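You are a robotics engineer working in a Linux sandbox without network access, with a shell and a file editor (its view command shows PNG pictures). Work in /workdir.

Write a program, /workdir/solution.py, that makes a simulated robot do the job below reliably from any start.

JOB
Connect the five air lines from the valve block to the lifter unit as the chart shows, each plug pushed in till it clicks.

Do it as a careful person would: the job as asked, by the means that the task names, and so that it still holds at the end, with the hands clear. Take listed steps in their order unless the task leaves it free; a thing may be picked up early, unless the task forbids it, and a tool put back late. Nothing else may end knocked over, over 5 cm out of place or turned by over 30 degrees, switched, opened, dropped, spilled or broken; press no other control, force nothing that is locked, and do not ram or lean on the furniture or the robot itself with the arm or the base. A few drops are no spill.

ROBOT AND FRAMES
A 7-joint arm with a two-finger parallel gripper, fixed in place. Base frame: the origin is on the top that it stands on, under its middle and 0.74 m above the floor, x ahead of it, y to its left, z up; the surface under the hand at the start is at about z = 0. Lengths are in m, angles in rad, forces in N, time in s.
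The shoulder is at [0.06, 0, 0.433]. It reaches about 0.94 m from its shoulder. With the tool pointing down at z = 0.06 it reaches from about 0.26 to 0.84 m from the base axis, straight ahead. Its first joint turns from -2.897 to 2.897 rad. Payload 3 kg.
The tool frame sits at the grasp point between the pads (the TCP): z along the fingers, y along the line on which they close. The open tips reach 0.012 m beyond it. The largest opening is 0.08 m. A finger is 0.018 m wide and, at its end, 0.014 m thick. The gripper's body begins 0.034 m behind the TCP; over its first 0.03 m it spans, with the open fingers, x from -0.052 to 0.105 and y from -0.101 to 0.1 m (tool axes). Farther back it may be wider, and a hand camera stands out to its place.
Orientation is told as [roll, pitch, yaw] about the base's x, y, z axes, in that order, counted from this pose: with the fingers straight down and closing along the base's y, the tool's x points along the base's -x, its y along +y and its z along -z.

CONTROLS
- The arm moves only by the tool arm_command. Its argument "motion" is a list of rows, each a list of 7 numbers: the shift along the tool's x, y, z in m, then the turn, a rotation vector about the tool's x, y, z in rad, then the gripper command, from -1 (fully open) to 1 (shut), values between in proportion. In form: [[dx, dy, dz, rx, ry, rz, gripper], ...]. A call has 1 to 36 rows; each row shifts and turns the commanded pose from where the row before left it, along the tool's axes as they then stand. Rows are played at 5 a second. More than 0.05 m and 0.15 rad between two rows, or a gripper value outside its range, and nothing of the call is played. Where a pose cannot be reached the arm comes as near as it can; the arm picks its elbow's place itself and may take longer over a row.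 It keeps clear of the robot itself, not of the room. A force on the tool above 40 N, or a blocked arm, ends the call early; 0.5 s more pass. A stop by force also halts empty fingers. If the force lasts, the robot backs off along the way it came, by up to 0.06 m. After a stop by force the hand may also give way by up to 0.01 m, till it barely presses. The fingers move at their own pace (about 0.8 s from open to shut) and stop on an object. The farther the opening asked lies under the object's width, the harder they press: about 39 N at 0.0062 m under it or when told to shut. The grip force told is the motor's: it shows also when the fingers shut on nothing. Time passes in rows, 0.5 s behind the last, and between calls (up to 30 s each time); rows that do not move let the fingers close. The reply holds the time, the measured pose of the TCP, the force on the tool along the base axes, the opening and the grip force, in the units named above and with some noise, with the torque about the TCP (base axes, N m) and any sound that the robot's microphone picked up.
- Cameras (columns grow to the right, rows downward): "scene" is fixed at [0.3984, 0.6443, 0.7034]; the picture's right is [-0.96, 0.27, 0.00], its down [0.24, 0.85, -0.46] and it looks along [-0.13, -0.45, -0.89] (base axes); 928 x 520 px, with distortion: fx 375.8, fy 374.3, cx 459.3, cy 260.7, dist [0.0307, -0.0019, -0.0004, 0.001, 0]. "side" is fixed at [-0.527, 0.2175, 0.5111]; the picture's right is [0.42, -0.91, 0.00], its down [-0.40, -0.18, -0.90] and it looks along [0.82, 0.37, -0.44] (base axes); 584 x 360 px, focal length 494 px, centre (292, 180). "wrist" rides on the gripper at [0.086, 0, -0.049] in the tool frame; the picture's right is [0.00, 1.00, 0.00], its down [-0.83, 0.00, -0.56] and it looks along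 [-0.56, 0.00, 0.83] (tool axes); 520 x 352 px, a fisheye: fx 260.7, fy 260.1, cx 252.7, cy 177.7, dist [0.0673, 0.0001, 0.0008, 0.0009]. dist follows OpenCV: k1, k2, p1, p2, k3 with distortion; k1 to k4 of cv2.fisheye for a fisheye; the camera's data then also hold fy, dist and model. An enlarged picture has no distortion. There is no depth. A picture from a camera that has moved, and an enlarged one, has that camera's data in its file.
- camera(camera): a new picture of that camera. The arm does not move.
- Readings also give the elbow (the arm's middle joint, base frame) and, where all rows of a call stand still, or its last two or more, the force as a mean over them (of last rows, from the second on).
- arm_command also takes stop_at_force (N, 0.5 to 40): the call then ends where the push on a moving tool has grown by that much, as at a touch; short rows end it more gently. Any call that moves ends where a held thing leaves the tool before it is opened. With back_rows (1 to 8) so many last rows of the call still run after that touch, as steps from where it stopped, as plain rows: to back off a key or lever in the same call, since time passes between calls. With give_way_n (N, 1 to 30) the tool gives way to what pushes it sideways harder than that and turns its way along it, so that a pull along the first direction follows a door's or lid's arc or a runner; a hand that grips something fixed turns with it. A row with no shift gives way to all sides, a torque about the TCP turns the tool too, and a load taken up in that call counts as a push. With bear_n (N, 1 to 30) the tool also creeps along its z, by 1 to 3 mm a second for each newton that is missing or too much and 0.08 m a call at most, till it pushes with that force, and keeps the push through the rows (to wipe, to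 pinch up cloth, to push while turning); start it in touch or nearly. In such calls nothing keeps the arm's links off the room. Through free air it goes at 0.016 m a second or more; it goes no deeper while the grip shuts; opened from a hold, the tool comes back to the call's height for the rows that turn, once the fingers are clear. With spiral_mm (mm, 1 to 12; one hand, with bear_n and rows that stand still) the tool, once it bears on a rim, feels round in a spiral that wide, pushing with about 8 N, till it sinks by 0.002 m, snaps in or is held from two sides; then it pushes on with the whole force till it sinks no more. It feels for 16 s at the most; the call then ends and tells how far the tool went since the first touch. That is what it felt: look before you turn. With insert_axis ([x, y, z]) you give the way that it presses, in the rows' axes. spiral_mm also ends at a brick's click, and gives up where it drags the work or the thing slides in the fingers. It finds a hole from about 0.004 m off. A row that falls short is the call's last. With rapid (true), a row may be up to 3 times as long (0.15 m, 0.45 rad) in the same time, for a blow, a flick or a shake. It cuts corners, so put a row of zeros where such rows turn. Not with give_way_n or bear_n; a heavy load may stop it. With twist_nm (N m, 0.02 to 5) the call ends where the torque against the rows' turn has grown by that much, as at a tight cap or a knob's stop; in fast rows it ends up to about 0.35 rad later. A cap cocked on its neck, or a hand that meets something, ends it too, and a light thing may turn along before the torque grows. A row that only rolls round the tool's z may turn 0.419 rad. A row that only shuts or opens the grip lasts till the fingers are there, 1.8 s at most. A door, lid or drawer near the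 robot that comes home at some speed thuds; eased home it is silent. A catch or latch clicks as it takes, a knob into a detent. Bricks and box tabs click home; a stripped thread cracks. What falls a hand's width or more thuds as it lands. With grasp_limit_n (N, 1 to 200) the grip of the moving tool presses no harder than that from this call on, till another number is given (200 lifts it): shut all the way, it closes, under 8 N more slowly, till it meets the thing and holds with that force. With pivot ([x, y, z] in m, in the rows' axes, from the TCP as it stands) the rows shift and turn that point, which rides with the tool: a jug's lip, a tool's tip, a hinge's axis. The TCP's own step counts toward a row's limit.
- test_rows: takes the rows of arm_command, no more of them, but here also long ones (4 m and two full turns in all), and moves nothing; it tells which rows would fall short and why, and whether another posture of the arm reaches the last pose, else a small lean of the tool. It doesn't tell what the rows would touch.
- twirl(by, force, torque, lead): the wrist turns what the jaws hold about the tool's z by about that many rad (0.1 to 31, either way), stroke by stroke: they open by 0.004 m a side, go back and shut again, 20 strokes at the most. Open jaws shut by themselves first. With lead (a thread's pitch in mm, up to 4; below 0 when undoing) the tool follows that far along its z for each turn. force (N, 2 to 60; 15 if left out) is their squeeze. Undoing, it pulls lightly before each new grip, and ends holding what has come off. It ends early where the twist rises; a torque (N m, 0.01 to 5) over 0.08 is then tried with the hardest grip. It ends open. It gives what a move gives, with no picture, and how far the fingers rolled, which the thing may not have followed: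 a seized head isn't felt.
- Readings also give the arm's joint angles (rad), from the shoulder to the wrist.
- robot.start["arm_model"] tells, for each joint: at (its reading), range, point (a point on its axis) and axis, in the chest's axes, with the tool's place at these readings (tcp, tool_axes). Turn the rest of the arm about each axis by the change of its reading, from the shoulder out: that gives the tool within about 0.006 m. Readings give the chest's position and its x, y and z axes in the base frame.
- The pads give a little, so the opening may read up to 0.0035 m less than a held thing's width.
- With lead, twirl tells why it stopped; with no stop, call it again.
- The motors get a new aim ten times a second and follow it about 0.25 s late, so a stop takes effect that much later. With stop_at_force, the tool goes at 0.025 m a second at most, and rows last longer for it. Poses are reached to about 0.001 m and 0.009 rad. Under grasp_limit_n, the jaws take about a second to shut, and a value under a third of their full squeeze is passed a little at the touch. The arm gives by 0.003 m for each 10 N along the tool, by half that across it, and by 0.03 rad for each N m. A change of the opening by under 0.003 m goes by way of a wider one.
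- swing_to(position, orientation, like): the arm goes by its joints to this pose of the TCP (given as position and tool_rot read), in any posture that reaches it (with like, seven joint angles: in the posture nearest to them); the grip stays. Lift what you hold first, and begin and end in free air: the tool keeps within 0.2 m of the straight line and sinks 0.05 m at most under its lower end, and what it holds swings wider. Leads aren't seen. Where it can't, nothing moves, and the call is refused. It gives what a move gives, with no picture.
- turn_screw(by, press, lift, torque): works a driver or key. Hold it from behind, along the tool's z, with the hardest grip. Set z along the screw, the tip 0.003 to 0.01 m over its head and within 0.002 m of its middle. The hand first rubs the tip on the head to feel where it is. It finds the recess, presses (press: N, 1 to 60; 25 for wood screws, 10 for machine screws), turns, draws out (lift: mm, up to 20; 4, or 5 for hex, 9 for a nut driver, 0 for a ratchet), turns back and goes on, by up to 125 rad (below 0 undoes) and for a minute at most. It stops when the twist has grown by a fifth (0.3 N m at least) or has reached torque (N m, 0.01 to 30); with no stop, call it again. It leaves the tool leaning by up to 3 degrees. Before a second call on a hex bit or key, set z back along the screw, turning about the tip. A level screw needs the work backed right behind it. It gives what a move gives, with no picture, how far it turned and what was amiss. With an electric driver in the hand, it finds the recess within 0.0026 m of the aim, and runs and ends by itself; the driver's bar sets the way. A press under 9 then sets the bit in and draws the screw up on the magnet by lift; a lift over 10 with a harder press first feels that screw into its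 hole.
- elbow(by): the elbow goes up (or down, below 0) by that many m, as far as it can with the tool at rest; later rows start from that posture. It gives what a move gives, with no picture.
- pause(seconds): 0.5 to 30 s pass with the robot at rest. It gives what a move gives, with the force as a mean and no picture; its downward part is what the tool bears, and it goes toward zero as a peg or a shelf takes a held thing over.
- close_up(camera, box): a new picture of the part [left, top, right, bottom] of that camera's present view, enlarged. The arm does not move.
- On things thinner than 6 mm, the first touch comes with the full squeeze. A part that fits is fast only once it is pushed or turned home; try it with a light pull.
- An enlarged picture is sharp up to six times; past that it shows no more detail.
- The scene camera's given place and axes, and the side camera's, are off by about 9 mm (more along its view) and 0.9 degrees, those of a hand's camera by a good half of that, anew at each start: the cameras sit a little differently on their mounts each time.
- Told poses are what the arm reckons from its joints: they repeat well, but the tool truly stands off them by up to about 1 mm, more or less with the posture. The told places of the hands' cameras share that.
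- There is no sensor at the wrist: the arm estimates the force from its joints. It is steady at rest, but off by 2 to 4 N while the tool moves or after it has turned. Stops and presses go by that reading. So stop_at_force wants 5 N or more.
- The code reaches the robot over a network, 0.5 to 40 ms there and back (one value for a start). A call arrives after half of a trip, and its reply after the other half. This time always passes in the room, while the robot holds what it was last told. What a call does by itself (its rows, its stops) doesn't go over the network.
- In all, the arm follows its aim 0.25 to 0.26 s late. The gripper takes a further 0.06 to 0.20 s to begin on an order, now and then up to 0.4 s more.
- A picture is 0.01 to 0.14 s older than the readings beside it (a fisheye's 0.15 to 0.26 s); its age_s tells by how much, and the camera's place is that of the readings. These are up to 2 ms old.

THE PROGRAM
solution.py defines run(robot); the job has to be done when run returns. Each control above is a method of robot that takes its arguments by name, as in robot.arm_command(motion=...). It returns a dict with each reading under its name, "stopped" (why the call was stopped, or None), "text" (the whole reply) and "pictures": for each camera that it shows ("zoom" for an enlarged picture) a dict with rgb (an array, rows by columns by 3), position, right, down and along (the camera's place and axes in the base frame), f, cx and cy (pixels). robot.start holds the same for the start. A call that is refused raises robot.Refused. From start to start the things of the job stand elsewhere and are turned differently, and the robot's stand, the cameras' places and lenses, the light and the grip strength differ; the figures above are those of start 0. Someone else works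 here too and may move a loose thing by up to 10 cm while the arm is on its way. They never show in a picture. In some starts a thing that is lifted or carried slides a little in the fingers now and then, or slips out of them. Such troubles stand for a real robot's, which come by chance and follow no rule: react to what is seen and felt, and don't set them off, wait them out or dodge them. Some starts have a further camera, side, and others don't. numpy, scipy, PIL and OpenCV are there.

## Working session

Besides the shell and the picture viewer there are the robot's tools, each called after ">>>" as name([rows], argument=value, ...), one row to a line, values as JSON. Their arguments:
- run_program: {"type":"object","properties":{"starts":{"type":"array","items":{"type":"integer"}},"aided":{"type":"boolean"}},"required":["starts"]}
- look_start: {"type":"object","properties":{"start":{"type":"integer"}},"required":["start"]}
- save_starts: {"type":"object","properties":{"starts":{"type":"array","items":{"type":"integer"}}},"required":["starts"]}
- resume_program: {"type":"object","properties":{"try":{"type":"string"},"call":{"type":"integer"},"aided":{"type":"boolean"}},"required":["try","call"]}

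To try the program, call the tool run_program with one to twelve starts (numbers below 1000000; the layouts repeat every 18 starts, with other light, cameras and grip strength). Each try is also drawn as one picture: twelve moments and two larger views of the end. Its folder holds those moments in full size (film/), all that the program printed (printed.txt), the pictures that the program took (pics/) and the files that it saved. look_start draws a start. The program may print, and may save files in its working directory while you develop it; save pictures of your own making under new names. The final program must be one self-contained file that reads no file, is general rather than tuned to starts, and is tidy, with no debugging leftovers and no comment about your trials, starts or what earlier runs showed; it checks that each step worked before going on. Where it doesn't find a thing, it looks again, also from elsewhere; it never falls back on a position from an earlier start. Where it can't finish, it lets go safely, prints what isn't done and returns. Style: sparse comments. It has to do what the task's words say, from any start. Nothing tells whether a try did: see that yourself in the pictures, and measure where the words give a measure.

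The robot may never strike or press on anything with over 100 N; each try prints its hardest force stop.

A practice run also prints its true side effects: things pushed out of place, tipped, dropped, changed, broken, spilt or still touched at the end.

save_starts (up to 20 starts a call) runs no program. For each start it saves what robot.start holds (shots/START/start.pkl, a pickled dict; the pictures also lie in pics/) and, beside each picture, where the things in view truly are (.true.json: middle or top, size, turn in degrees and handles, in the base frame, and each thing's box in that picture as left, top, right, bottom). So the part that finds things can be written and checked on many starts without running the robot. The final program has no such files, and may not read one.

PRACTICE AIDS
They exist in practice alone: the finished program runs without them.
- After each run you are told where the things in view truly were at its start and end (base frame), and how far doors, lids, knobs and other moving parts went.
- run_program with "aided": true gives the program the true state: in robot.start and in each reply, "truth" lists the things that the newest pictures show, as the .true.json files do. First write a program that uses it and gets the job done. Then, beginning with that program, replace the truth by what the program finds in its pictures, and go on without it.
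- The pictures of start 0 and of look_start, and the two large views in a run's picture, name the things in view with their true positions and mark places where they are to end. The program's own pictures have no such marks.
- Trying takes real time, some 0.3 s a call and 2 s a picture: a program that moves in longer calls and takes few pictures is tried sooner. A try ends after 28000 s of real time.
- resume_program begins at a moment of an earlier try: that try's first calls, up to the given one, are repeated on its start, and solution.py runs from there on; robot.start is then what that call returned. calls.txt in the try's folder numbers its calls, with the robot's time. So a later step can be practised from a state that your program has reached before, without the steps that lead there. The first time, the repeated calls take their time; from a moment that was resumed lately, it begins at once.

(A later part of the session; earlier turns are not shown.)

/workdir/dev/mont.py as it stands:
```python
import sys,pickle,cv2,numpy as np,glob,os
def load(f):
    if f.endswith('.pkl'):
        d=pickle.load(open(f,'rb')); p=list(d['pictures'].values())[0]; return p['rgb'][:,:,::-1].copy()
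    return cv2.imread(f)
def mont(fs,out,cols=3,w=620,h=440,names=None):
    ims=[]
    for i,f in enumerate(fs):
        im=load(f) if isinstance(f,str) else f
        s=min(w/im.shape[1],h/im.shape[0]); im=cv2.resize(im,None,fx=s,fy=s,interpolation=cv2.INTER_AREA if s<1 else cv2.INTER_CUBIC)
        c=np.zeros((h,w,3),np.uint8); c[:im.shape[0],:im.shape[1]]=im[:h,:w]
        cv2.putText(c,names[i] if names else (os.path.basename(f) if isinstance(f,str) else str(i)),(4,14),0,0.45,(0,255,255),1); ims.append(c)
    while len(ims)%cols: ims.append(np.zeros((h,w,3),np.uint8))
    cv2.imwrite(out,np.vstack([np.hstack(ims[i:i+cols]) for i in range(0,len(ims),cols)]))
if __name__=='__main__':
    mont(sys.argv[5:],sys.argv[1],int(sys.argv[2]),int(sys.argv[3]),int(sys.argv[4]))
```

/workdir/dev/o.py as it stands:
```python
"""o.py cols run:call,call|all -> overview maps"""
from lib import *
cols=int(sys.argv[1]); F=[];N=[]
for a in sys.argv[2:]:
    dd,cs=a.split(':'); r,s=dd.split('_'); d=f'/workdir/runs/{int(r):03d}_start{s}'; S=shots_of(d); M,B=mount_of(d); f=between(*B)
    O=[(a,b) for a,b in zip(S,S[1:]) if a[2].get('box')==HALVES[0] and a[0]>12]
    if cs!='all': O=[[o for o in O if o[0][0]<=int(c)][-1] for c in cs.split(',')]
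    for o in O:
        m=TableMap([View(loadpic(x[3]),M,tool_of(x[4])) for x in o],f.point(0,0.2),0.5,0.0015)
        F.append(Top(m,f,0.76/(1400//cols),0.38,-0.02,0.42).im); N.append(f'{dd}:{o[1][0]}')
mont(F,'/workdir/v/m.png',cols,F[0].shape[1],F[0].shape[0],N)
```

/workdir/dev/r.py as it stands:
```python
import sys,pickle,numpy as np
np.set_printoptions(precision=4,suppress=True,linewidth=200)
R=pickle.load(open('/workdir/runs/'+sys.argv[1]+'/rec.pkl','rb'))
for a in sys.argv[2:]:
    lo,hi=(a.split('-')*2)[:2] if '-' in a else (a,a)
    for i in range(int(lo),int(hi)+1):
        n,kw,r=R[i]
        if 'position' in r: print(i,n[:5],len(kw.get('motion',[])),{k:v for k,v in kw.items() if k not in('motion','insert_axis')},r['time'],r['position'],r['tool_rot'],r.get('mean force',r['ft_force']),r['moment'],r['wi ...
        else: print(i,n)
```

View /workdir/v/m.png

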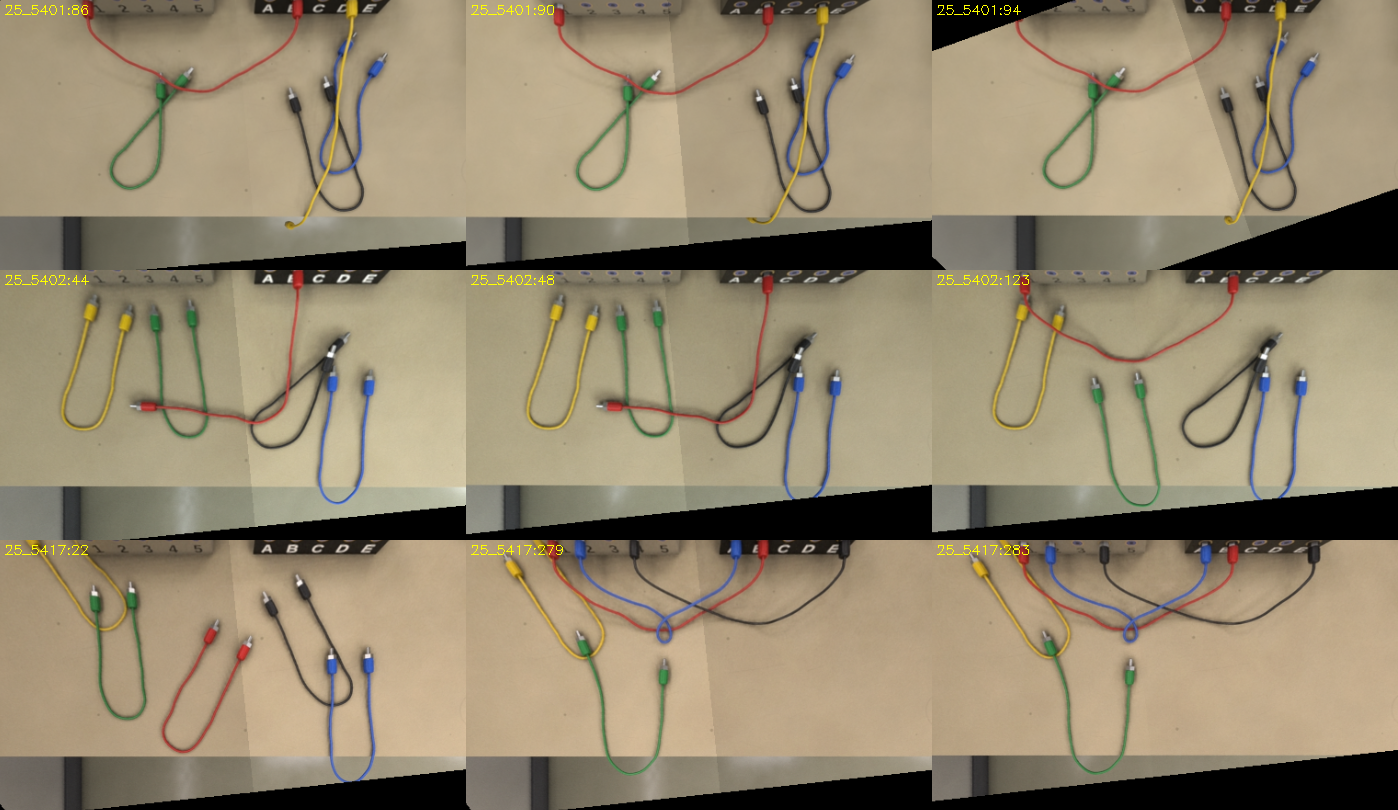

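```bash
cd /workdir && sed -n 52,372p src/40_plan.py; sed -n '/^\[64 /,/^\[86 /p' runs/025_start5401/log.txt | cut -c1-200 | head -30
```

```text
def between(left, right):
    return Frame((left.origin + right.origin) / 2, bearing(left.out + right.out))


class Port(namedtuple("Port", "name colour block index side")):
    def point(self, out=0.0):
        return self.block.port(self.index) + out * self.block.out

    @property
    def heading(self):
        """The hand's heading in front of the port."""
        return unwound(Pose(self.point(), self.block.heading)).heading

    def standoff(self, roll):
        """Where a held plug waits: a little below the port, so that the camera sees both."""
        return USUAL_GRIP.pose(self.point(PLUG_LENGTH + 0.018) - 0.007 * UP, self.heading, roll)

    def heading_behind(self, plug_heading):
        """The hand's heading behind a line's last plug, counted so that turning to the port does not loop the tube."""
        usual = self.heading + np.radians(-45 if self.side else 120)
        return usual + wrap(plug_heading + np.pi - usual)


class Bench:
    """The blocks, where each line belongs on them, and which plugs are in."""

    HAND_POINTS = np.concatenate([np.stack(np.meshgrid(*np.linspace(*box, 9).T), -1).reshape(-1, 3) for box in HAND])

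    def __init__(self, blocks, names, chart):
        self.blocks, self.frame = blocks, between(*blocks)
        colours = {name: colour for colour, ends in chart.items() for name in ends}
        self.ports = [Port(name, colours[name], blocks[side], index, side)
                      for side in (0, 1) for index, name in enumerate(names[side])]
        self.seated = set()
        self.edge = None

    def open_ports(self, colour):
        return [port for port in self.ports if port.colour == colour and port not in self.seated]

    def is_begun(self, colour):
        return len(self.open_ports(colour)) == 1

    def connected(self):
        return [colour for colour in COLOURS if not self.open_ports(colour)]

    def clearance(self, pose):
        """How far the hand stays from the blocks and the seated plugs."""
        points, boxes = self.HAND_POINTS @ pose.axes.T + pose.at, []
        for block in self.blocks:
            local = block.local(points)
            boxes += [(local, (-BLOCK_HALF, -1, -1), (BLOCK_HALF, v, z))
                      for v, z in ((0, BLOCK_TOP), (-VALVE_SETBACK, VALVE_TOP))]
            boxes += [(local - block.local(port.point()), (-0.009, 0, -1), (0.009, 0.036, 0.009))
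                      for port in self.seated if port.block is block]
        return min(np.maximum(np.subtract(low, p), p - high).max(-1).min() for p, low, high in boxes)

    def depth(self, colours, points):
        """How far points lie within the arcs that these lines form once connected; negative outside."""
        u, v, _ = np.moveaxis(self.frame.local(points), -1, 0)
        deepest = np.full(np.shape(u), -1.0)
        for colour in colours:
            a, b = (self.frame.local(port.point())[0] for port in self.ports if port.colour == colour)
            half, x = (b - a) / 2, (2 * u - a - b) / (b - a)
            bulge = max(2 * TUBE_LENGTH / np.pi - half, 0.02)
            deepest = np.maximum(deepest, (COLLAR_END + bulge * (1 - x ** 2) - v) / np.hypot(1, 2 * bulge * x / half))
        return deepest

    def stretch(self, colour, places, length):
        """By how much so much tube is too short to reach from its seated plug to these places."""
        roots = [flat(port.point(COLLAR_END + 0.02)) for port in self.seated if port.colour == colour]
        return sum(excess(abs(places - root) + 0.035 - length) for root in roots)

    def find_edge(self, table):
        """How far the table reaches in front of the blocks."""
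        frame, vs = self.frame, np.arange(0.2, 0.42, 0.002)
        points = lattice(frame.origin, frame.right, np.linspace(-0.4, 0.3, 200), frame.out, vs)
        tints = np.log(table.read(table.rgb, points) + 10)
        tints -= 0.7 * tints.mean(-1, keepdims=True)
        seen = table.read(table.seen.astype(np.float32), points) > 0.99
        change = np.median(np.linalg.norm(tints[4:] - tints[:-4], axis=-1) * (seen[4:] & seen[:-4]), axis=1)
        log("edge", vs[change.argmax() + 2], change.max(), np.median(change))
        self.edge = vs[change.argmax() + 2] if change.max() > 0.04 else vs[-1]


def plug_grasps(bench, plug, port):
    """Ways to take a plug from behind for its port: cost, pose and opening."""
    headings = [port.heading_behind(plug.heading)]
    if not bench.is_begun(plug.colour):
        headings = unwound(Pose(plug.at, plug.heading + np.pi)).heading + np.array([0, 2 * np.pi])
    for heading, skew, roll, play in product(headings, (0, 10, -10, 20, -20), (0, 4, -4, 8, -8), (0.007, 0.005, 0.003)):
        opening = 2 * (PLUG_RADIUS + play) + 0.0004 * abs(skew)
        pose = on_table(Pose(plug.point(GRASP_FROM_REAR), heading + np.radians(skew), TILT, np.radians(roll)), opening)
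        cost = (skew / 10) ** 2 + (roll / 3) ** 2 + 300 * (0.007 - play) + strain(pose)
        if cost < 9 and bench.clearance(pose) > 0.003:
            yield cost, pose, opening


def way_up(grasp, mate):
    """Poses that lift a whole line off the table by one plug, straight up from its other one."""
    above = eased(grasp._replace(at=at_height(mate.point(-0.06), 0.3)), 110)
    return [grasp.lifted(0.05), above, eased(above.lifted(HOISTED), 110)]


def way_down(spot, port, roll):
    """Poses that set a hanging line's lower plug on the spot and pay the tube out toward the port."""
    goal = port.standoff(roll)
    top = eased(Pose(at_height(spot, HOISTED), port.heading, TILT), 110)
    top, last = top.shifted(-0.04 * level(top.heading)), goal.shifted(0.04 * port.block.out)
    stages = ((0, HOISTED, 110), (0, 0.41, 110), (0.3, 0.35, 110), (0.6, 0.27, 100), (0.85, 0.18, 85))
    way = [eased(Pose(at_height(top.at + part * (last.at - top.at), z), port.heading, TILT), turn)
           for part, z, turn in stages]
    return way + [last.lifted(LOW + 0.01), goal.lifted(LOW), goal]


def way_across(grasp, port, roll):
    """Poses that take a line's last plug to its port, with the tube clear of the table."""
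    goal = port.standoff(roll)
    middle = (grasp.at + goal.at) / 2 + (-0.04 if port.side else 0.04) * port.block.right
    way = [Pose(at_height(middle, 0.17), (grasp.heading + goal.heading) / 2, TILT),
           goal.shifted(0.03 * port.block.out).lifted(HIGH), goal.lifted(LOW)]
    return [grasp.lifted(0.05), *map(within_reach, way), goal]


def curl(plug):
    """How far the tube turns to the left on its way from the plug."""
    return np.sum(wrap(np.diff(np.angle(np.diff(flat(plug.tube))))))


def towed(chain, rigid, pivot, shifts, turns):
    """Stages of a chain (one row per move) while its rigid part is moved and the rest trails."""
    links, nodes = abs(np.diff(chain)), np.tile(chain, (len(shifts), 1))
    stages = [nodes.copy()]
    for part in np.linspace(0, 1, 11)[1:]:
        nodes[:, rigid] = pivot + part * shifts[:, None] + np.outer(np.exp(1j * part * turns), chain[rigid] - pivot)
        trailing = [(i, i + 1) for i in range(rigid[0])][::-1] + [(i + 1, i) for i in range(rigid[-1], len(links))]
        for i, leader in trailing:
            nodes[:, i] = nodes[:, leader] + links[min(i, leader)] * way_of(nodes[:, i] - nodes[:, leader])
        stages.append(nodes.copy())
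    return np.array(stages)


Move = namedtuple("Move", "cost colour pose goal lifted")


class Layout:
    """The loose lines as one look shows them, in which order to connect them and how to shift them."""

    def __init__(self, bench, table, least):
        self.bench, self.table = bench, table
        self.loose = {}
        for colour in COLOURS:
            wanted = len(bench.open_ports(colour))
            plugs = [plug for plug in table.plugs(colour, least) if self.is_loose(plug)] if wanted else []
            self.loose[colour] = [plug._replace(tube=table.trace(plug)) for plug in plugs[:wanted]]
        self.plugs = sum(self.loose.values(), [])
        self.todo = [colour for colour in COLOURS if self.loose[colour]]
        self.room = {colour: table.room(table.with_stems(table.others(colour), self.foreign(colour)))
                     for colour in COLOURS}
        self.order = ()

    def foreign(self, colour):
        return [plug for plug in self.plugs if plug.colour != colour]

    def is_loose(self, plug):
        sight = unit(plug.at - self.table.eye)
        return all(np.linalg.norm(np.cross(port.point(0.018) - self.table.eye, sight)) > 0.013
                   for port in self.bench.seated) and self.bench.frame.local(plug.at)[1] < self.bench.edge + 0.04

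    def line(self, colour):
        return flat([p for plug in self.loose[colour] for p in (plug.point(0.015), plug.point(0.035), *plug.tube)])

    def landing(self, colour, earlier):
        """The best spot for a line's other plug once the earlier lines are connected, and its cost."""
        bench, frame = self.bench, self.bench.frame
        spots = lattice(frame.origin, frame.right, np.arange(-0.26, 0.15, 0.01), frame.out, np.arange(0.13, 0.28, 0.01))
        spots = spots.reshape(-1, 3)
        lying = np.concatenate([[np.inf], *(self.line(c) for c in self.todo if c != colour and c not in earlier)])
        room = np.minimum(abs(flat(spots)[:, None] - lying).min(1), -bench.depth([*bench.connected(), *earlier], spots))
        span = abs(flat(spots - bench.open_ports(colour)[-1].point()))
        too_far = excess(frame.local(spots)[:, 1] + 0.095 - bench.edge) + excess(abs(flat(spots - SHOULDER)) - 0.72)
        misfit = 0.3 * ((span - 0.34) / 0.04) ** 2 + 100 * excess(span - 0.37)
        costs = 2 * ramp(room, 0.06, 0.01) + misfit + 50 * too_far
        return spots[costs.argmin()], costs.min()

    def choose_order(self, setbacks):
        """Put the lines in the order in which the fewest of them lie in another's way."""
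        bench, loose = self.bench, self.loose
        depths, clashes = {}, {}
        for first, later in permutations(self.todo, 2):
            depths[first, later] = bench.depth([first], [plug.at for plug in loose[later]]) + ARC_MARGIN
            under = ramp(self.table.cover(loose[first][0], later), 0.001, 0.004)
            touching = ramp(abs(self.line(later) - flat(self.ends(first)[0].at)).min(), 0.04, 0.025)
            clashes[first, later] = (2 * under + 1.5 * touching + 50 * (bench.is_begun(later) > bench.is_begun(first))
                                     + 100 * (setbacks[first] // 5 > setbacks[later] // 5))

        @cache
        def step_cost(colour, earlier):
            deepest = np.max([depths[first, colour] for first in earlier] or [0], axis=0)
            return (sum(clashes[first, colour] for first in earlier) + 0.6 * self.landing(colour, earlier)[1]
                    + 0.4 * np.sum(deepest > 0) + 12 * excess(deepest.max()))

        self.order = min(permutations(self.todo),
                         key=lambda order: sum(step_cost(c, frozenset(order[:k])) for k, c in enumerate(order)))

    def ends(self, colour):
        """A line's loose plugs, first the one whose tube bends the way that it has to from the right block."""
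        return sorted(self.loose[colour], key=curl)

    def is_pinned(self, plug):
        """Whether a plug lies within a connected line's arc, with its tube running out under it."""
        near = plug._replace(tube=plug.tube[:30])
        return any(self.bench.depth([colour], plug.at) > -0.06 and self.table.cover(near, colour) > 0.002
                   for colour in self.bench.connected())

    def is_looped(self, colour):
        """Whether a line's two ends cross or touch."""
        necks = [flat([plug.at, *plug.tube[:12]]) for plug in self.loose[colour]]
        return len(necks) == 2 and abs(necks[0][:, None] - necks[1]).min() < 0.018

    def space(self, colour, places):
        return self.table.read(self.room[colour], spatial(places))

    def place_costs(self, colour, rear, way):
        """How unsafe, and how awkward to take, a plug is with its rear at these places."""
        bench, middle = self.bench, spatial(rear + BODY_LENGTH / 2 * way)
        earlier = self.order[:self.order.index(colour)] if colour in self.order else ()
        v, offset = bench.frame.local(middle)[..., 1], rear - flat(SHOULDER)
        by_stand = np.linalg.norm(excess(np.maximum(STAND[0] - middle, middle - STAND[1]))[..., :2], axis=-1)
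        hand_room = 0.09 + 0.06 * abs((way / flat(bench.frame.right)).real)
        unsafe = (120 * excess(bench.depth([*bench.connected(), *earlier], middle) + ARC_MARGIN + 0.012)
                  + 300 * excess(v + 0.08 - bench.edge) + 100 * excess(hand_room - v)
                  + 100 * excess(abs(offset) - 0.74) + 100 * excess(0.13 - by_stand))
        stem = ramp(self.space(colour, rear + 0.036 * way), 0.012, 0.004)
        awkward = 6 * crowding(self.space(colour, finger_places(rear, way))) + stem + 100 * excess(0.32 - abs(offset))
        turn = bench.open_ports(colour)[0].heading_behind(np.angle(way)) - np.angle(offset)
        return unsafe, awkward + 6 * excess(1.1 - turn) * bench.is_begun(colour)

    def mess(self, ends, nodes, focus, lifted):
        """The costs, to the rest and to the focus plug, of a line lying along the nodes (one row per case)."""
        colour, bench = ends[0].colour, self.bench
        costs = [40 * excess(bench.frame.local(spatial(nodes))[..., 1] - bench.edge - 0.03).mean(-1), 0]
        spots = [(nodes[:, rear], way_of(nodes[:, tip] - nodes[:, rear])) for tip, rear in ((0, 1), (-1, -2))]
        bodies = [rear[:, None] + np.outer(way, [0.005 + 0.006j, 0.005 - 0.006j, 0.022 + 0.006j, 0.022 - 0.006j])
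                  for rear, way in spots]
        line = np.hstack([bodies[0], nodes, bodies[1]])
        for plug, (rear, way), rest in zip(ends, spots, (line[:, 12:], line[:, :-12])):
            unsafe, awkward = self.place_costs(colour, rear, way)
            to_rest = abs(finger_places(rear, way)[..., None] - rest[:, None]).min(-1)
            own = crowding(to_rest / 2 if self.is_looped(colour) else to_rest)
            own = own if lifted else np.maximum(own, own[0])  # a dragged loop does not open
            costs[plug is focus] += unsafe + (awkward + 12 * own) * (1 if plug is focus else 0.3)
        for plug in self.foreign(colour):
            places = finger_places(flat(plug.point(0)), np.exp(1j * plug.heading))
            crowded = crowding(abs(places[:, None] - line[:, None]).min(-1))
            costs[plug is focus] += 6 * crowded * (1 if plug is focus else 0.3)
        return costs

    def shifts_at(self, ends, k, focus):
        """The best moves that hold a line k steps along the tube from its first plug: cost, shift, turn, lifted."""
        plug, length = ends[0], k * TRACE_STEP
        far_end = [mate.point(s) for mate in ends[1:] for s in (0, PLUG_LENGTH)]
        chain = flat([plug.point(PLUG_LENGTH), *plug.tube[::2], *far_end])
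        held, lifted = 1 + k // 2, length < NECK and not self.is_pinned(plug)
        angles, turns = (range(0, 360, 24), (0, -35, 35, -70, 70, 105)) if lifted else (range(-60, 61, 12), (0,))
        angles, turns, distances = (x.ravel() for x in np.meshgrid(angles, turns, np.arange(0, 0.161, 0.02)))
        shifts, turns = distances * way_of(chain[held] - chain[1]) * np.exp(1j * np.radians(angles)), np.radians(turns)
        rigid = np.arange(0 if length < NECK else held - 2, held + 3)
        stages = towed(chain, rigid, chain[held], shifts, turns)
        sweep = abs((np.diff(stages, axis=0) / way_of(np.gradient(stages[1:], axis=-1))).imag)
        sweep[..., [1, -2]] = 6 * abs(np.diff(stages[..., [1, -2]], axis=0))
        sweep *= ramp(self.space(plug.colour, stages[1:]), 0.01, 0.003)
        rest, own = (costs - costs[0] for costs in self.mess(ends, stages[-1], focus, lifted))
        to_edge = excess(self.bench.edge - 0.1 - max(self.bench.frame.local(end.at)[1] for end in ends))
        mess = own + np.maximum(rest, 0.12 * rest) + 12 * sweep[..., lifted * (held + 8):].sum((0, 2))
        effort = 6 * distances + 0.4 * abs(turns) + 20 * (distances + abs(turns) == 0)
        effort += (0.5 if len(ends) == 1 else 3) if lifted else abs(angles) / 100
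        danger = (500 * excess((shifts / flat(self.bench.frame.out)).real - to_edge)
                  + 2000 * self.bench.stretch(plug.colour, stages[-1, :, rigid[-1]], TUBE_LENGTH - length - 0.02))
        cost = mess + effort + danger
        return [(cost[i], shifts[i], turns[i], lifted) for i in np.argsort(cost)[:8]]

    def moves(self, focus, missed):
        """Ways to shift a line by its tube so that the focus plug can be taken, best first."""
        bench, moves = self.bench, []
        for plug in self.plugs:
            ends = [plug] + [mate for mate in self.loose[plug.colour] if mate is not plug]
            if min(abs(flat(end.tube - focus.at)).min() for end in ends) > 0.075:
                continue
            tube = flat(plug.tube)
            for k in (k for k in (4, 6, 8, 12, 16, 22, 28, 34, 38, 42) if k < len(tube) - 8):
                own = np.r_[tube[k + 12:], [flat(p.point(s)) for p in ends[1:] for s in (0.005, 0.02, 0.035)], np.inf]
                way = way_of(tube[k + 2] - tube[k - 2])
                places = tube[k] + way * np.array([-0.012j, 0.012j])
                space = min(self.space(plug.colour, places).min(), abs(places[:, None] - own).min() - 0.004)
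                within_arcs = excess(bench.depth(bench.connected(), plug.tube[k]) + 0.02)
                risk = (10 * ramp(space, 0.016, 0.006) + 4 * sum(gap(plug.tube[k], p) < 0.015 for p in missed)
                        + 300 * excess(bench.frame.local(plug.tube[k])[1] - bench.edge)
                        + (210 if self.is_pinned(plug) else 30) * within_arcs)
                for cost, shift, turn, lifted in self.shifts_at(ends, k, focus):
                    effort, pose, goal = min(self.tube_grasps(plug.tube[k], way, shift, turn), key=lambda g: g[0])
                    if effort < 8:
                        moves.append(Move(cost + risk + effort, plug.colour, pose, goal, lifted))
        return sorted(moves, key=lambda move: move.cost)

    def tube_grasps(self, at, way, shift, turn):
        for flip, tilt in product((0, np.pi, 2 * np.pi), np.radians([0, 10, -10])):
            pose = on_table(Pose(at, unwound(Pose(at, np.angle(way))).heading + flip - np.pi, tilt), 0)
            goal = pose._replace(at=pose.at + (shift.real, shift.imag, 0), heading=pose.heading + turn)
            effort = strain(pose) + strain(goal) + 3 * abs(tilt) + 0.15 * wrist_turn(pose)
            yield effort, pose, goal


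def finger_places(rear, way):
    return np.expand_dims(rear, -1) + np.multiply.outer(way, GRASP_FROM_REAR + np.array([-0.019j, 0, 0.019j]))


def crowding(spaces):
    return ramp(spaces, 0.03, 0.008).max(-1)


[64 93s]   plug blue [0.232 0.093] -33.71 0.8819 80
[64 93s]   plug blue [0.182 0.059] -30.7 0.8493 80
[64 93s]   plug yellow [-0.258  0.133] 31.38 0.8448 80
[64 93s]   plug yellow [-0.208  0.102] 30.51 0.7977 80
[64 93s]   plug black [0.101 0.152] 18.14 0.9287 80
[64 93s]   plug black [0.158 0.134] 17.12 0.894 80
[64 93s]   plug green [-0.156  0.124] 1.285 0.8396 80
[64 93s]   plug green [-0.096  0.122] 1.826 0.6697 80
[64 93s] ===== order yellow green blue black
[64 93s] connect yellow D
[67 96s] grasp 1.011  cost 0 [104.   0.] 0.029 0
[70 102s] took 0.0134 0.4063 0.74 -0.182
[70 102s] landing [-0.02  0.24  0.  ] 0.2248
[72 109s] top [ 0.69  0.19 -0.11  1.72 -0.19  1.18  1.34]
[75 116s] grip [-2.   0.1  0.5] -0.1315 0.6254  port [-1.3  0.   0. ] roll 0
[77 122s]    > the tool went since the first touch: [0.0, -0.0085, 0.0003] | heard: snap | stopped in row 3: it sank and bears again, or is held from two sides
[77 122s] pushed [39.  21.3 48.9] [ 1.1  8.6 -0.9]
[78 123s] given 5.693e-05
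[83 130s] soar [ 1.47  0.23 -1.02  2.17  0.46  0.85  1.63]
[84 132s]      [0.39 0.13 0.09 2.17 0.19 0.79 1.82]
[86 132s]   plug blue [0.231 0.093] -33.64 0.8747 80
```

```bash
cd /workdir && cat dev/res.py dev/xr.py dev/xf.py; cat dev/lib.py | head -60
```

```text
"""res.py run_start [cycles] -> dev/xr.py for resume_program"""
from lib import *
r,s=sys.argv[1].split('_'); M,B=mount_of(f'/workdir/runs/{int(r):03d}_start{s}')
open('/workdir/dev/xr.py','w').write(f'''
def _survey(self):
    r = self.arm.robot; r.start = dict(r.start, pictures=r.camera(camera="wrist")["pictures"])
    self.arm.mount = np.array({M.tolist()}); B = np.array({[[*map(float,b.origin[:2]),b.heading] for b in B]})
    log("adjust 0 rms mm 0 mount", self.arm.mount * 1000, B.ravel())
    self.bench = Bench([Frame(b, b[2]) for b in B], [list(NUMBERS), list(LETTERS)], {{'red': ('1', 'B'), 'blue': ('2', 'A'), 'yellow': ('3', 'D'), 'black': ('4', 'E'), 'green': ('5', 'C')}})
    self.bench.seated = {{p for p, x in self.inspect().items() if x is not None}}
    for _ in range(8): self.arm.reaches(self.arm.pose)
Job.survey = _survey
_adv = Job.advance; _n = [0]
def _advance(self, *a):
    _n[0] += 1
    if _n[0] > {int((sys.argv+[99])[2])}: raise Stuck("enough")
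    return _adv(self, *a)
Job.advance = _advance
''')

def _survey(self):
    r = self.arm.robot; r.start = dict(r.start, pictures=r.camera(camera="wrist")["pictures"])
    self.arm.mount = np.array([-0.0007289999999999999, 0.00075, -0.004367, -0.002299, -0.004515, 0.002653]); B = np.array([[0.372, 0.524, 2.357], [0.181, 0.333, 2.358]])
    log("adjust 0 rms mm 0 mount", self.arm.mount * 1000, B.ravel())
    self.bench = Bench([Frame(b, b[2]) for b in B], [list(NUMBERS), list(LETTERS)], {'red': ('1', 'B'), 'blue': ('2', 'A'), 'yellow': ('3', 'D'), 'black': ('4', 'E'), 'green': ('5', 'C')})
    self.bench.seated = {p for p, x in self.inspect().items() if x is not None}
    for _ in range(8): self.arm.reaches(self.arm.pose)
Job.survey = _survey
_adv = Job.advance; _n = [0]
def _advance(self, *a):
    _n[0] += 1
    if _n[0] > 4: raise Stuck("enough")
    return _adv(self, *a)
Job.advance = _advance

_convey = Job.convey; _F = {}
def _faulty(self, poses, step, rest, **guard):
    arm = self.arm
    if "rng" not in _F:
        _F["rng"] = np.random.default_rng(int(abs(arm.mount[0]) * 1e7)); _F["n"] = 0
    rng = _F["rng"]; rows = arm.rows(tuple(poses), step, 0.13)
    if _F["n"] < 4 and rng.random() < len(rows) / 110:
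        _F["n"] += 1; k = int(rng.integers(1, len(rows) + 1))
        for first in range(0, k, 36): arm.note(arm.robot.arm_command(motion=rows[first:min(k, first + 36)]))
        arm.note(arm.robot.arm_command(motion=[[0] * 6 + [0.45]] * 2))
        arm.note(arm.robot.arm_command(motion=[[0] * 6 + [1]] * 2))
        arm.pose = arm.measured()
        log("DROP", self.bench.frame.local(arm.pose.at).round(2))
        raise Failed("x")
    return _convey(self, poses, step, rest, **guard)
Job.convey = _faulty
import glob,json,pickle,os,sys,time
for _f in sorted(glob.glob('/workdir/src/[0-9]*.py')): exec(compile(open(_f).read(),_f,'exec'))
from mont import mont
def loadpic(f):
    d=json.load(open(f[:-4]+'.json')); d['rgb']=cv2.imread(f)[:,:,::-1]; return d
def truth_plugs(s):
    seen={}
    for f in glob.glob(f'/workdir/shots/{s%18}/pics/*.true.json'):
        for t in json.load(open(f))['things']:
            if 'plug' in t['name']: seen[(t['name'],tuple(t['centre']))]=t
    out=[]
    for t in seen.values():
        h=np.radians(t['yaw']+90)
        if s%18==10 and 'black' in t['name']: h+=np.pi
        out.append(Plug(t['name'].split()[0],np.array(t['centre'])-0.009*level(h),wrap(h),1))
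    return out
def tool_of(r): return np.array(r['position']),Rotation.from_euler('xyz',r['tool_rot']).as_matrix()@TOOL_ZERO
def draw_map(m,plugs,up=1):
    im=(m.rgb*(0.4+0.6*m.seen[...,None])).astype(np.uint8)[:,:,::-1].copy()
    im=cv2.resize(im,None,fx=up,fy=up)
    px=lambda p: tuple(int(x) for x in (((p-m.corner)[:2]/m.cell+0.5)*up))
    for p in plugs:
        d=level(p.heading); n=level(p.heading+np.pi/2)
        cv2.polylines(im,[np.array([px(p.at+a*d+b*n) for a,b in [(-.012,-.009),(.012,-.009),(.03,0),(.012,.009),(-.012,.009)]])],True,(255,255,0),1)
    im=im[::-1].copy()
    for p in plugs:
        x,y=px(p.at); cv2.putText(im,f'{p.colour[:3]}{p.score:.2f}',(x+8,im.shape[0]-y),0,0.35,(255,255,255),1)
    return im
def log(*a): pass
np.set_printoptions(precision=3,suppress=True,linewidth=200)
def survey(d):
    S=pickle.load(open(d+'/survey.pkl','rb')); B=[Frame(*b) for b in S['blocks']]
    f=Frame((B[0].origin+B[1].origin)/2,bearing(B[0].out+B[1].out))
    return B,f,[View(p,S['mount'],t) for p,t in S['over']],[View(p,S['mount'],t) for p,t in S['chart']]
class Top:
    """picture in the frame's axes: blocks at the top"""
    def __init__(s,m,f,cell=0.002,U=0.42,V0=-0.03,V1=0.45):
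        s.f,s.cell,s.U,s.V0=f,cell,U,V0
        P=lattice(f.point(0,0),f.right,np.arange(-U,U,cell),f.out,np.arange(V0,V1,cell))
        s.im=(m.read(m.rgb,P)*(0.5+0.5*m.read(m.seen.astype(np.float32),P)[...,None])).astype(np.uint8)[:,:,::-1].copy()
    def px(s,p):
        q=s.f.local(p); return np.round(np.stack([(q[...,0]+s.U),(q[...,1]-s.V0)],-1)/s.cell).astype(np.int32)
    def line(s,pts,col=(255,255,255),closed=False): cv2.polylines(s.im,[s.px(np.array(pts))],closed,col,1)
    def plug(s,p):
        d=level(p.heading); n=level(p.heading+np.pi/2)
        s.line([p.at+a*d+b*n for a,b in [(-.012,-.01),(.012,-.01),(.03,0),(.012,.01),(-.012,.01)]],(255,255,0),True)
        cv2.putText(s.im,f'{p.score*100:.0f}',tuple(s.px(p.at)+(6,0)),0,0.33,(255,255,255),1)
def shots_of(d):
    """(call index, name, kwargs, picture, last reading, truth) for each picture of a run"""
    R=pickle.load(open(d+'/rec.pkl','rb')); fs=[f for f in sorted(glob.glob(d+'/pics/*.png')) if '/000_' not in f]; out=[]; last=R[0][2]
    for i,(n,kw,r) in enumerate(R[1:],1):
        if n in('camera','close_up') and r and fs: out.append((i,n,kw,fs.pop(0),last,r.get('truth')))
        elif 'position' in r: last=r
    return out
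def mount_of(d):
    l=[x for x in open(d+'/log.txt') if 'adjust' in x][-1]; a=[np.array(x.split(']')[0].split(),float) for x in l.split('[')[2:]]
    return a[0]/1000,[Frame(r,r[2]) for r in a[1].reshape(2,3)]
def held(pattern):
    out=[]
    for d in sorted(glob.glob(pattern)):
```

```bash
cd /workdir && awk -F'[][ ]' '$2>=188 && $2<=212' runs/025_start5408/log.txt | grep -v "seat \|soar\|^\[[0-9]* [0-9]*s\]      " | cut -c1-220; python dev/r.py 025_start5408 194-200 | cut -c1-200; cd dev; python o.py 2 25_5408:192,212; grep -h "pop" ../runs/0*/log.txt | cut -c1-200 | tail -8
```

```text
[189 316s] BLOCKED another line lies against its plug
[190 316s] shift yellow -4.706 [-0.03   0.117] [-0.026  0.03 ] [112.  35.   0.] True
[196 325s] took 0.0035 4.1 -3.22 -0.021
[197 327s]    > heard: pop
[209 342s]   plug red [-0.032  0.198] 86.07 0.8749 80
[209 342s]   plug red [0.248 0.088] -17.85 0.7798 80
[209 342s]   plug blue [0.159 0.168] 2.69 0.9322 80
[209 342s]   plug blue [0.219 0.165] 2.571 0.8783 80
[209 342s]   plug yellow [-0.091  0.149] 80.01 0.6877 80
[209 342s]   plug green [-0.032  0.03 ] 10.1 0.6761 80
[209 342s] ===== order green yellow red blue
[209 342s] connect green 5
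[212 344s] grasp 0.9705  cost 1.016 [71.  0.] 0.033 0.09737
194 arm_c 7 {'stop_at_force': 14} 321.6 [0.581, 0.2725, 0.0156] [0.011, 0.0, -0.7] [-0.6, -2.4, 7.2] [0.06, -0.04, -0.05] 0.0121  
195 arm_c 1 {} 322.3 [0.5801, 0.2724, 0.0163] [0.007, 0.0, -0.7] [0.6, -0.9, 1.0] [0.12, -0.16, -0.13] 0.0125  
196 arm_c 3 {} 324.6 [0.5803, 0.2719, 0.0168] [0.007, -0.002, -0.702] [0.44, -0.87, 0.48] [0.08, -0.17, -0.17] 0.0035  
197 arm_c 11 {} 327.3 [0.6061, 0.3023, 0.0357] [0.008, -0.003, -0.094] [0.1, 0.8, 0.3] [0.21, 0.22, -0.12] 0.0039  pop
198 arm_c 4 {'stop_at_force': 14} 328.6 [0.6059, 0.3029, 0.017] [0.008, -0.003, -0.085] [0.0, 0.2, -0.3] [-0.14, 0.04, 0.13] 0.0039  
199 arm_c 3 {} 330.0 [0.606, 0.3026, 0.0168] [0.009, -0.003, -0.087] [-0.07, 0.31, -0.36] [-0.17, -0.01, 0.15] 0.0129  
200 arm_c 1 {} 330.7 [0.6054, 0.302, 0.035] [0.008, -0.003, -0.087] [-0.2, -0.5, -2.4] [-0.14, 0.05, -0.04] 0.0129  
[64 97s]    > the tool went since the first touch: [0.0393, -0.0353, 0.0011] | heard: pop | stops so far: 2, the hardest at 53 N
[64 97s] pushed  pop [-0.0892  0.016   0.0244] [-0.338   6.6301 -0.82  ]
[68 105s]    > heard: pop | stops so far: 3, the hardest at 59 N
[60 77s]    > heard: pop | stops so far: 1, the hardest at 50 N
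[442 734s]    > heard: pop, thud, thud | stopped in row 8: the force on the tool passed its limit at 54 N (the readings are from after the stop)
[197 327s]    > heard: pop
```

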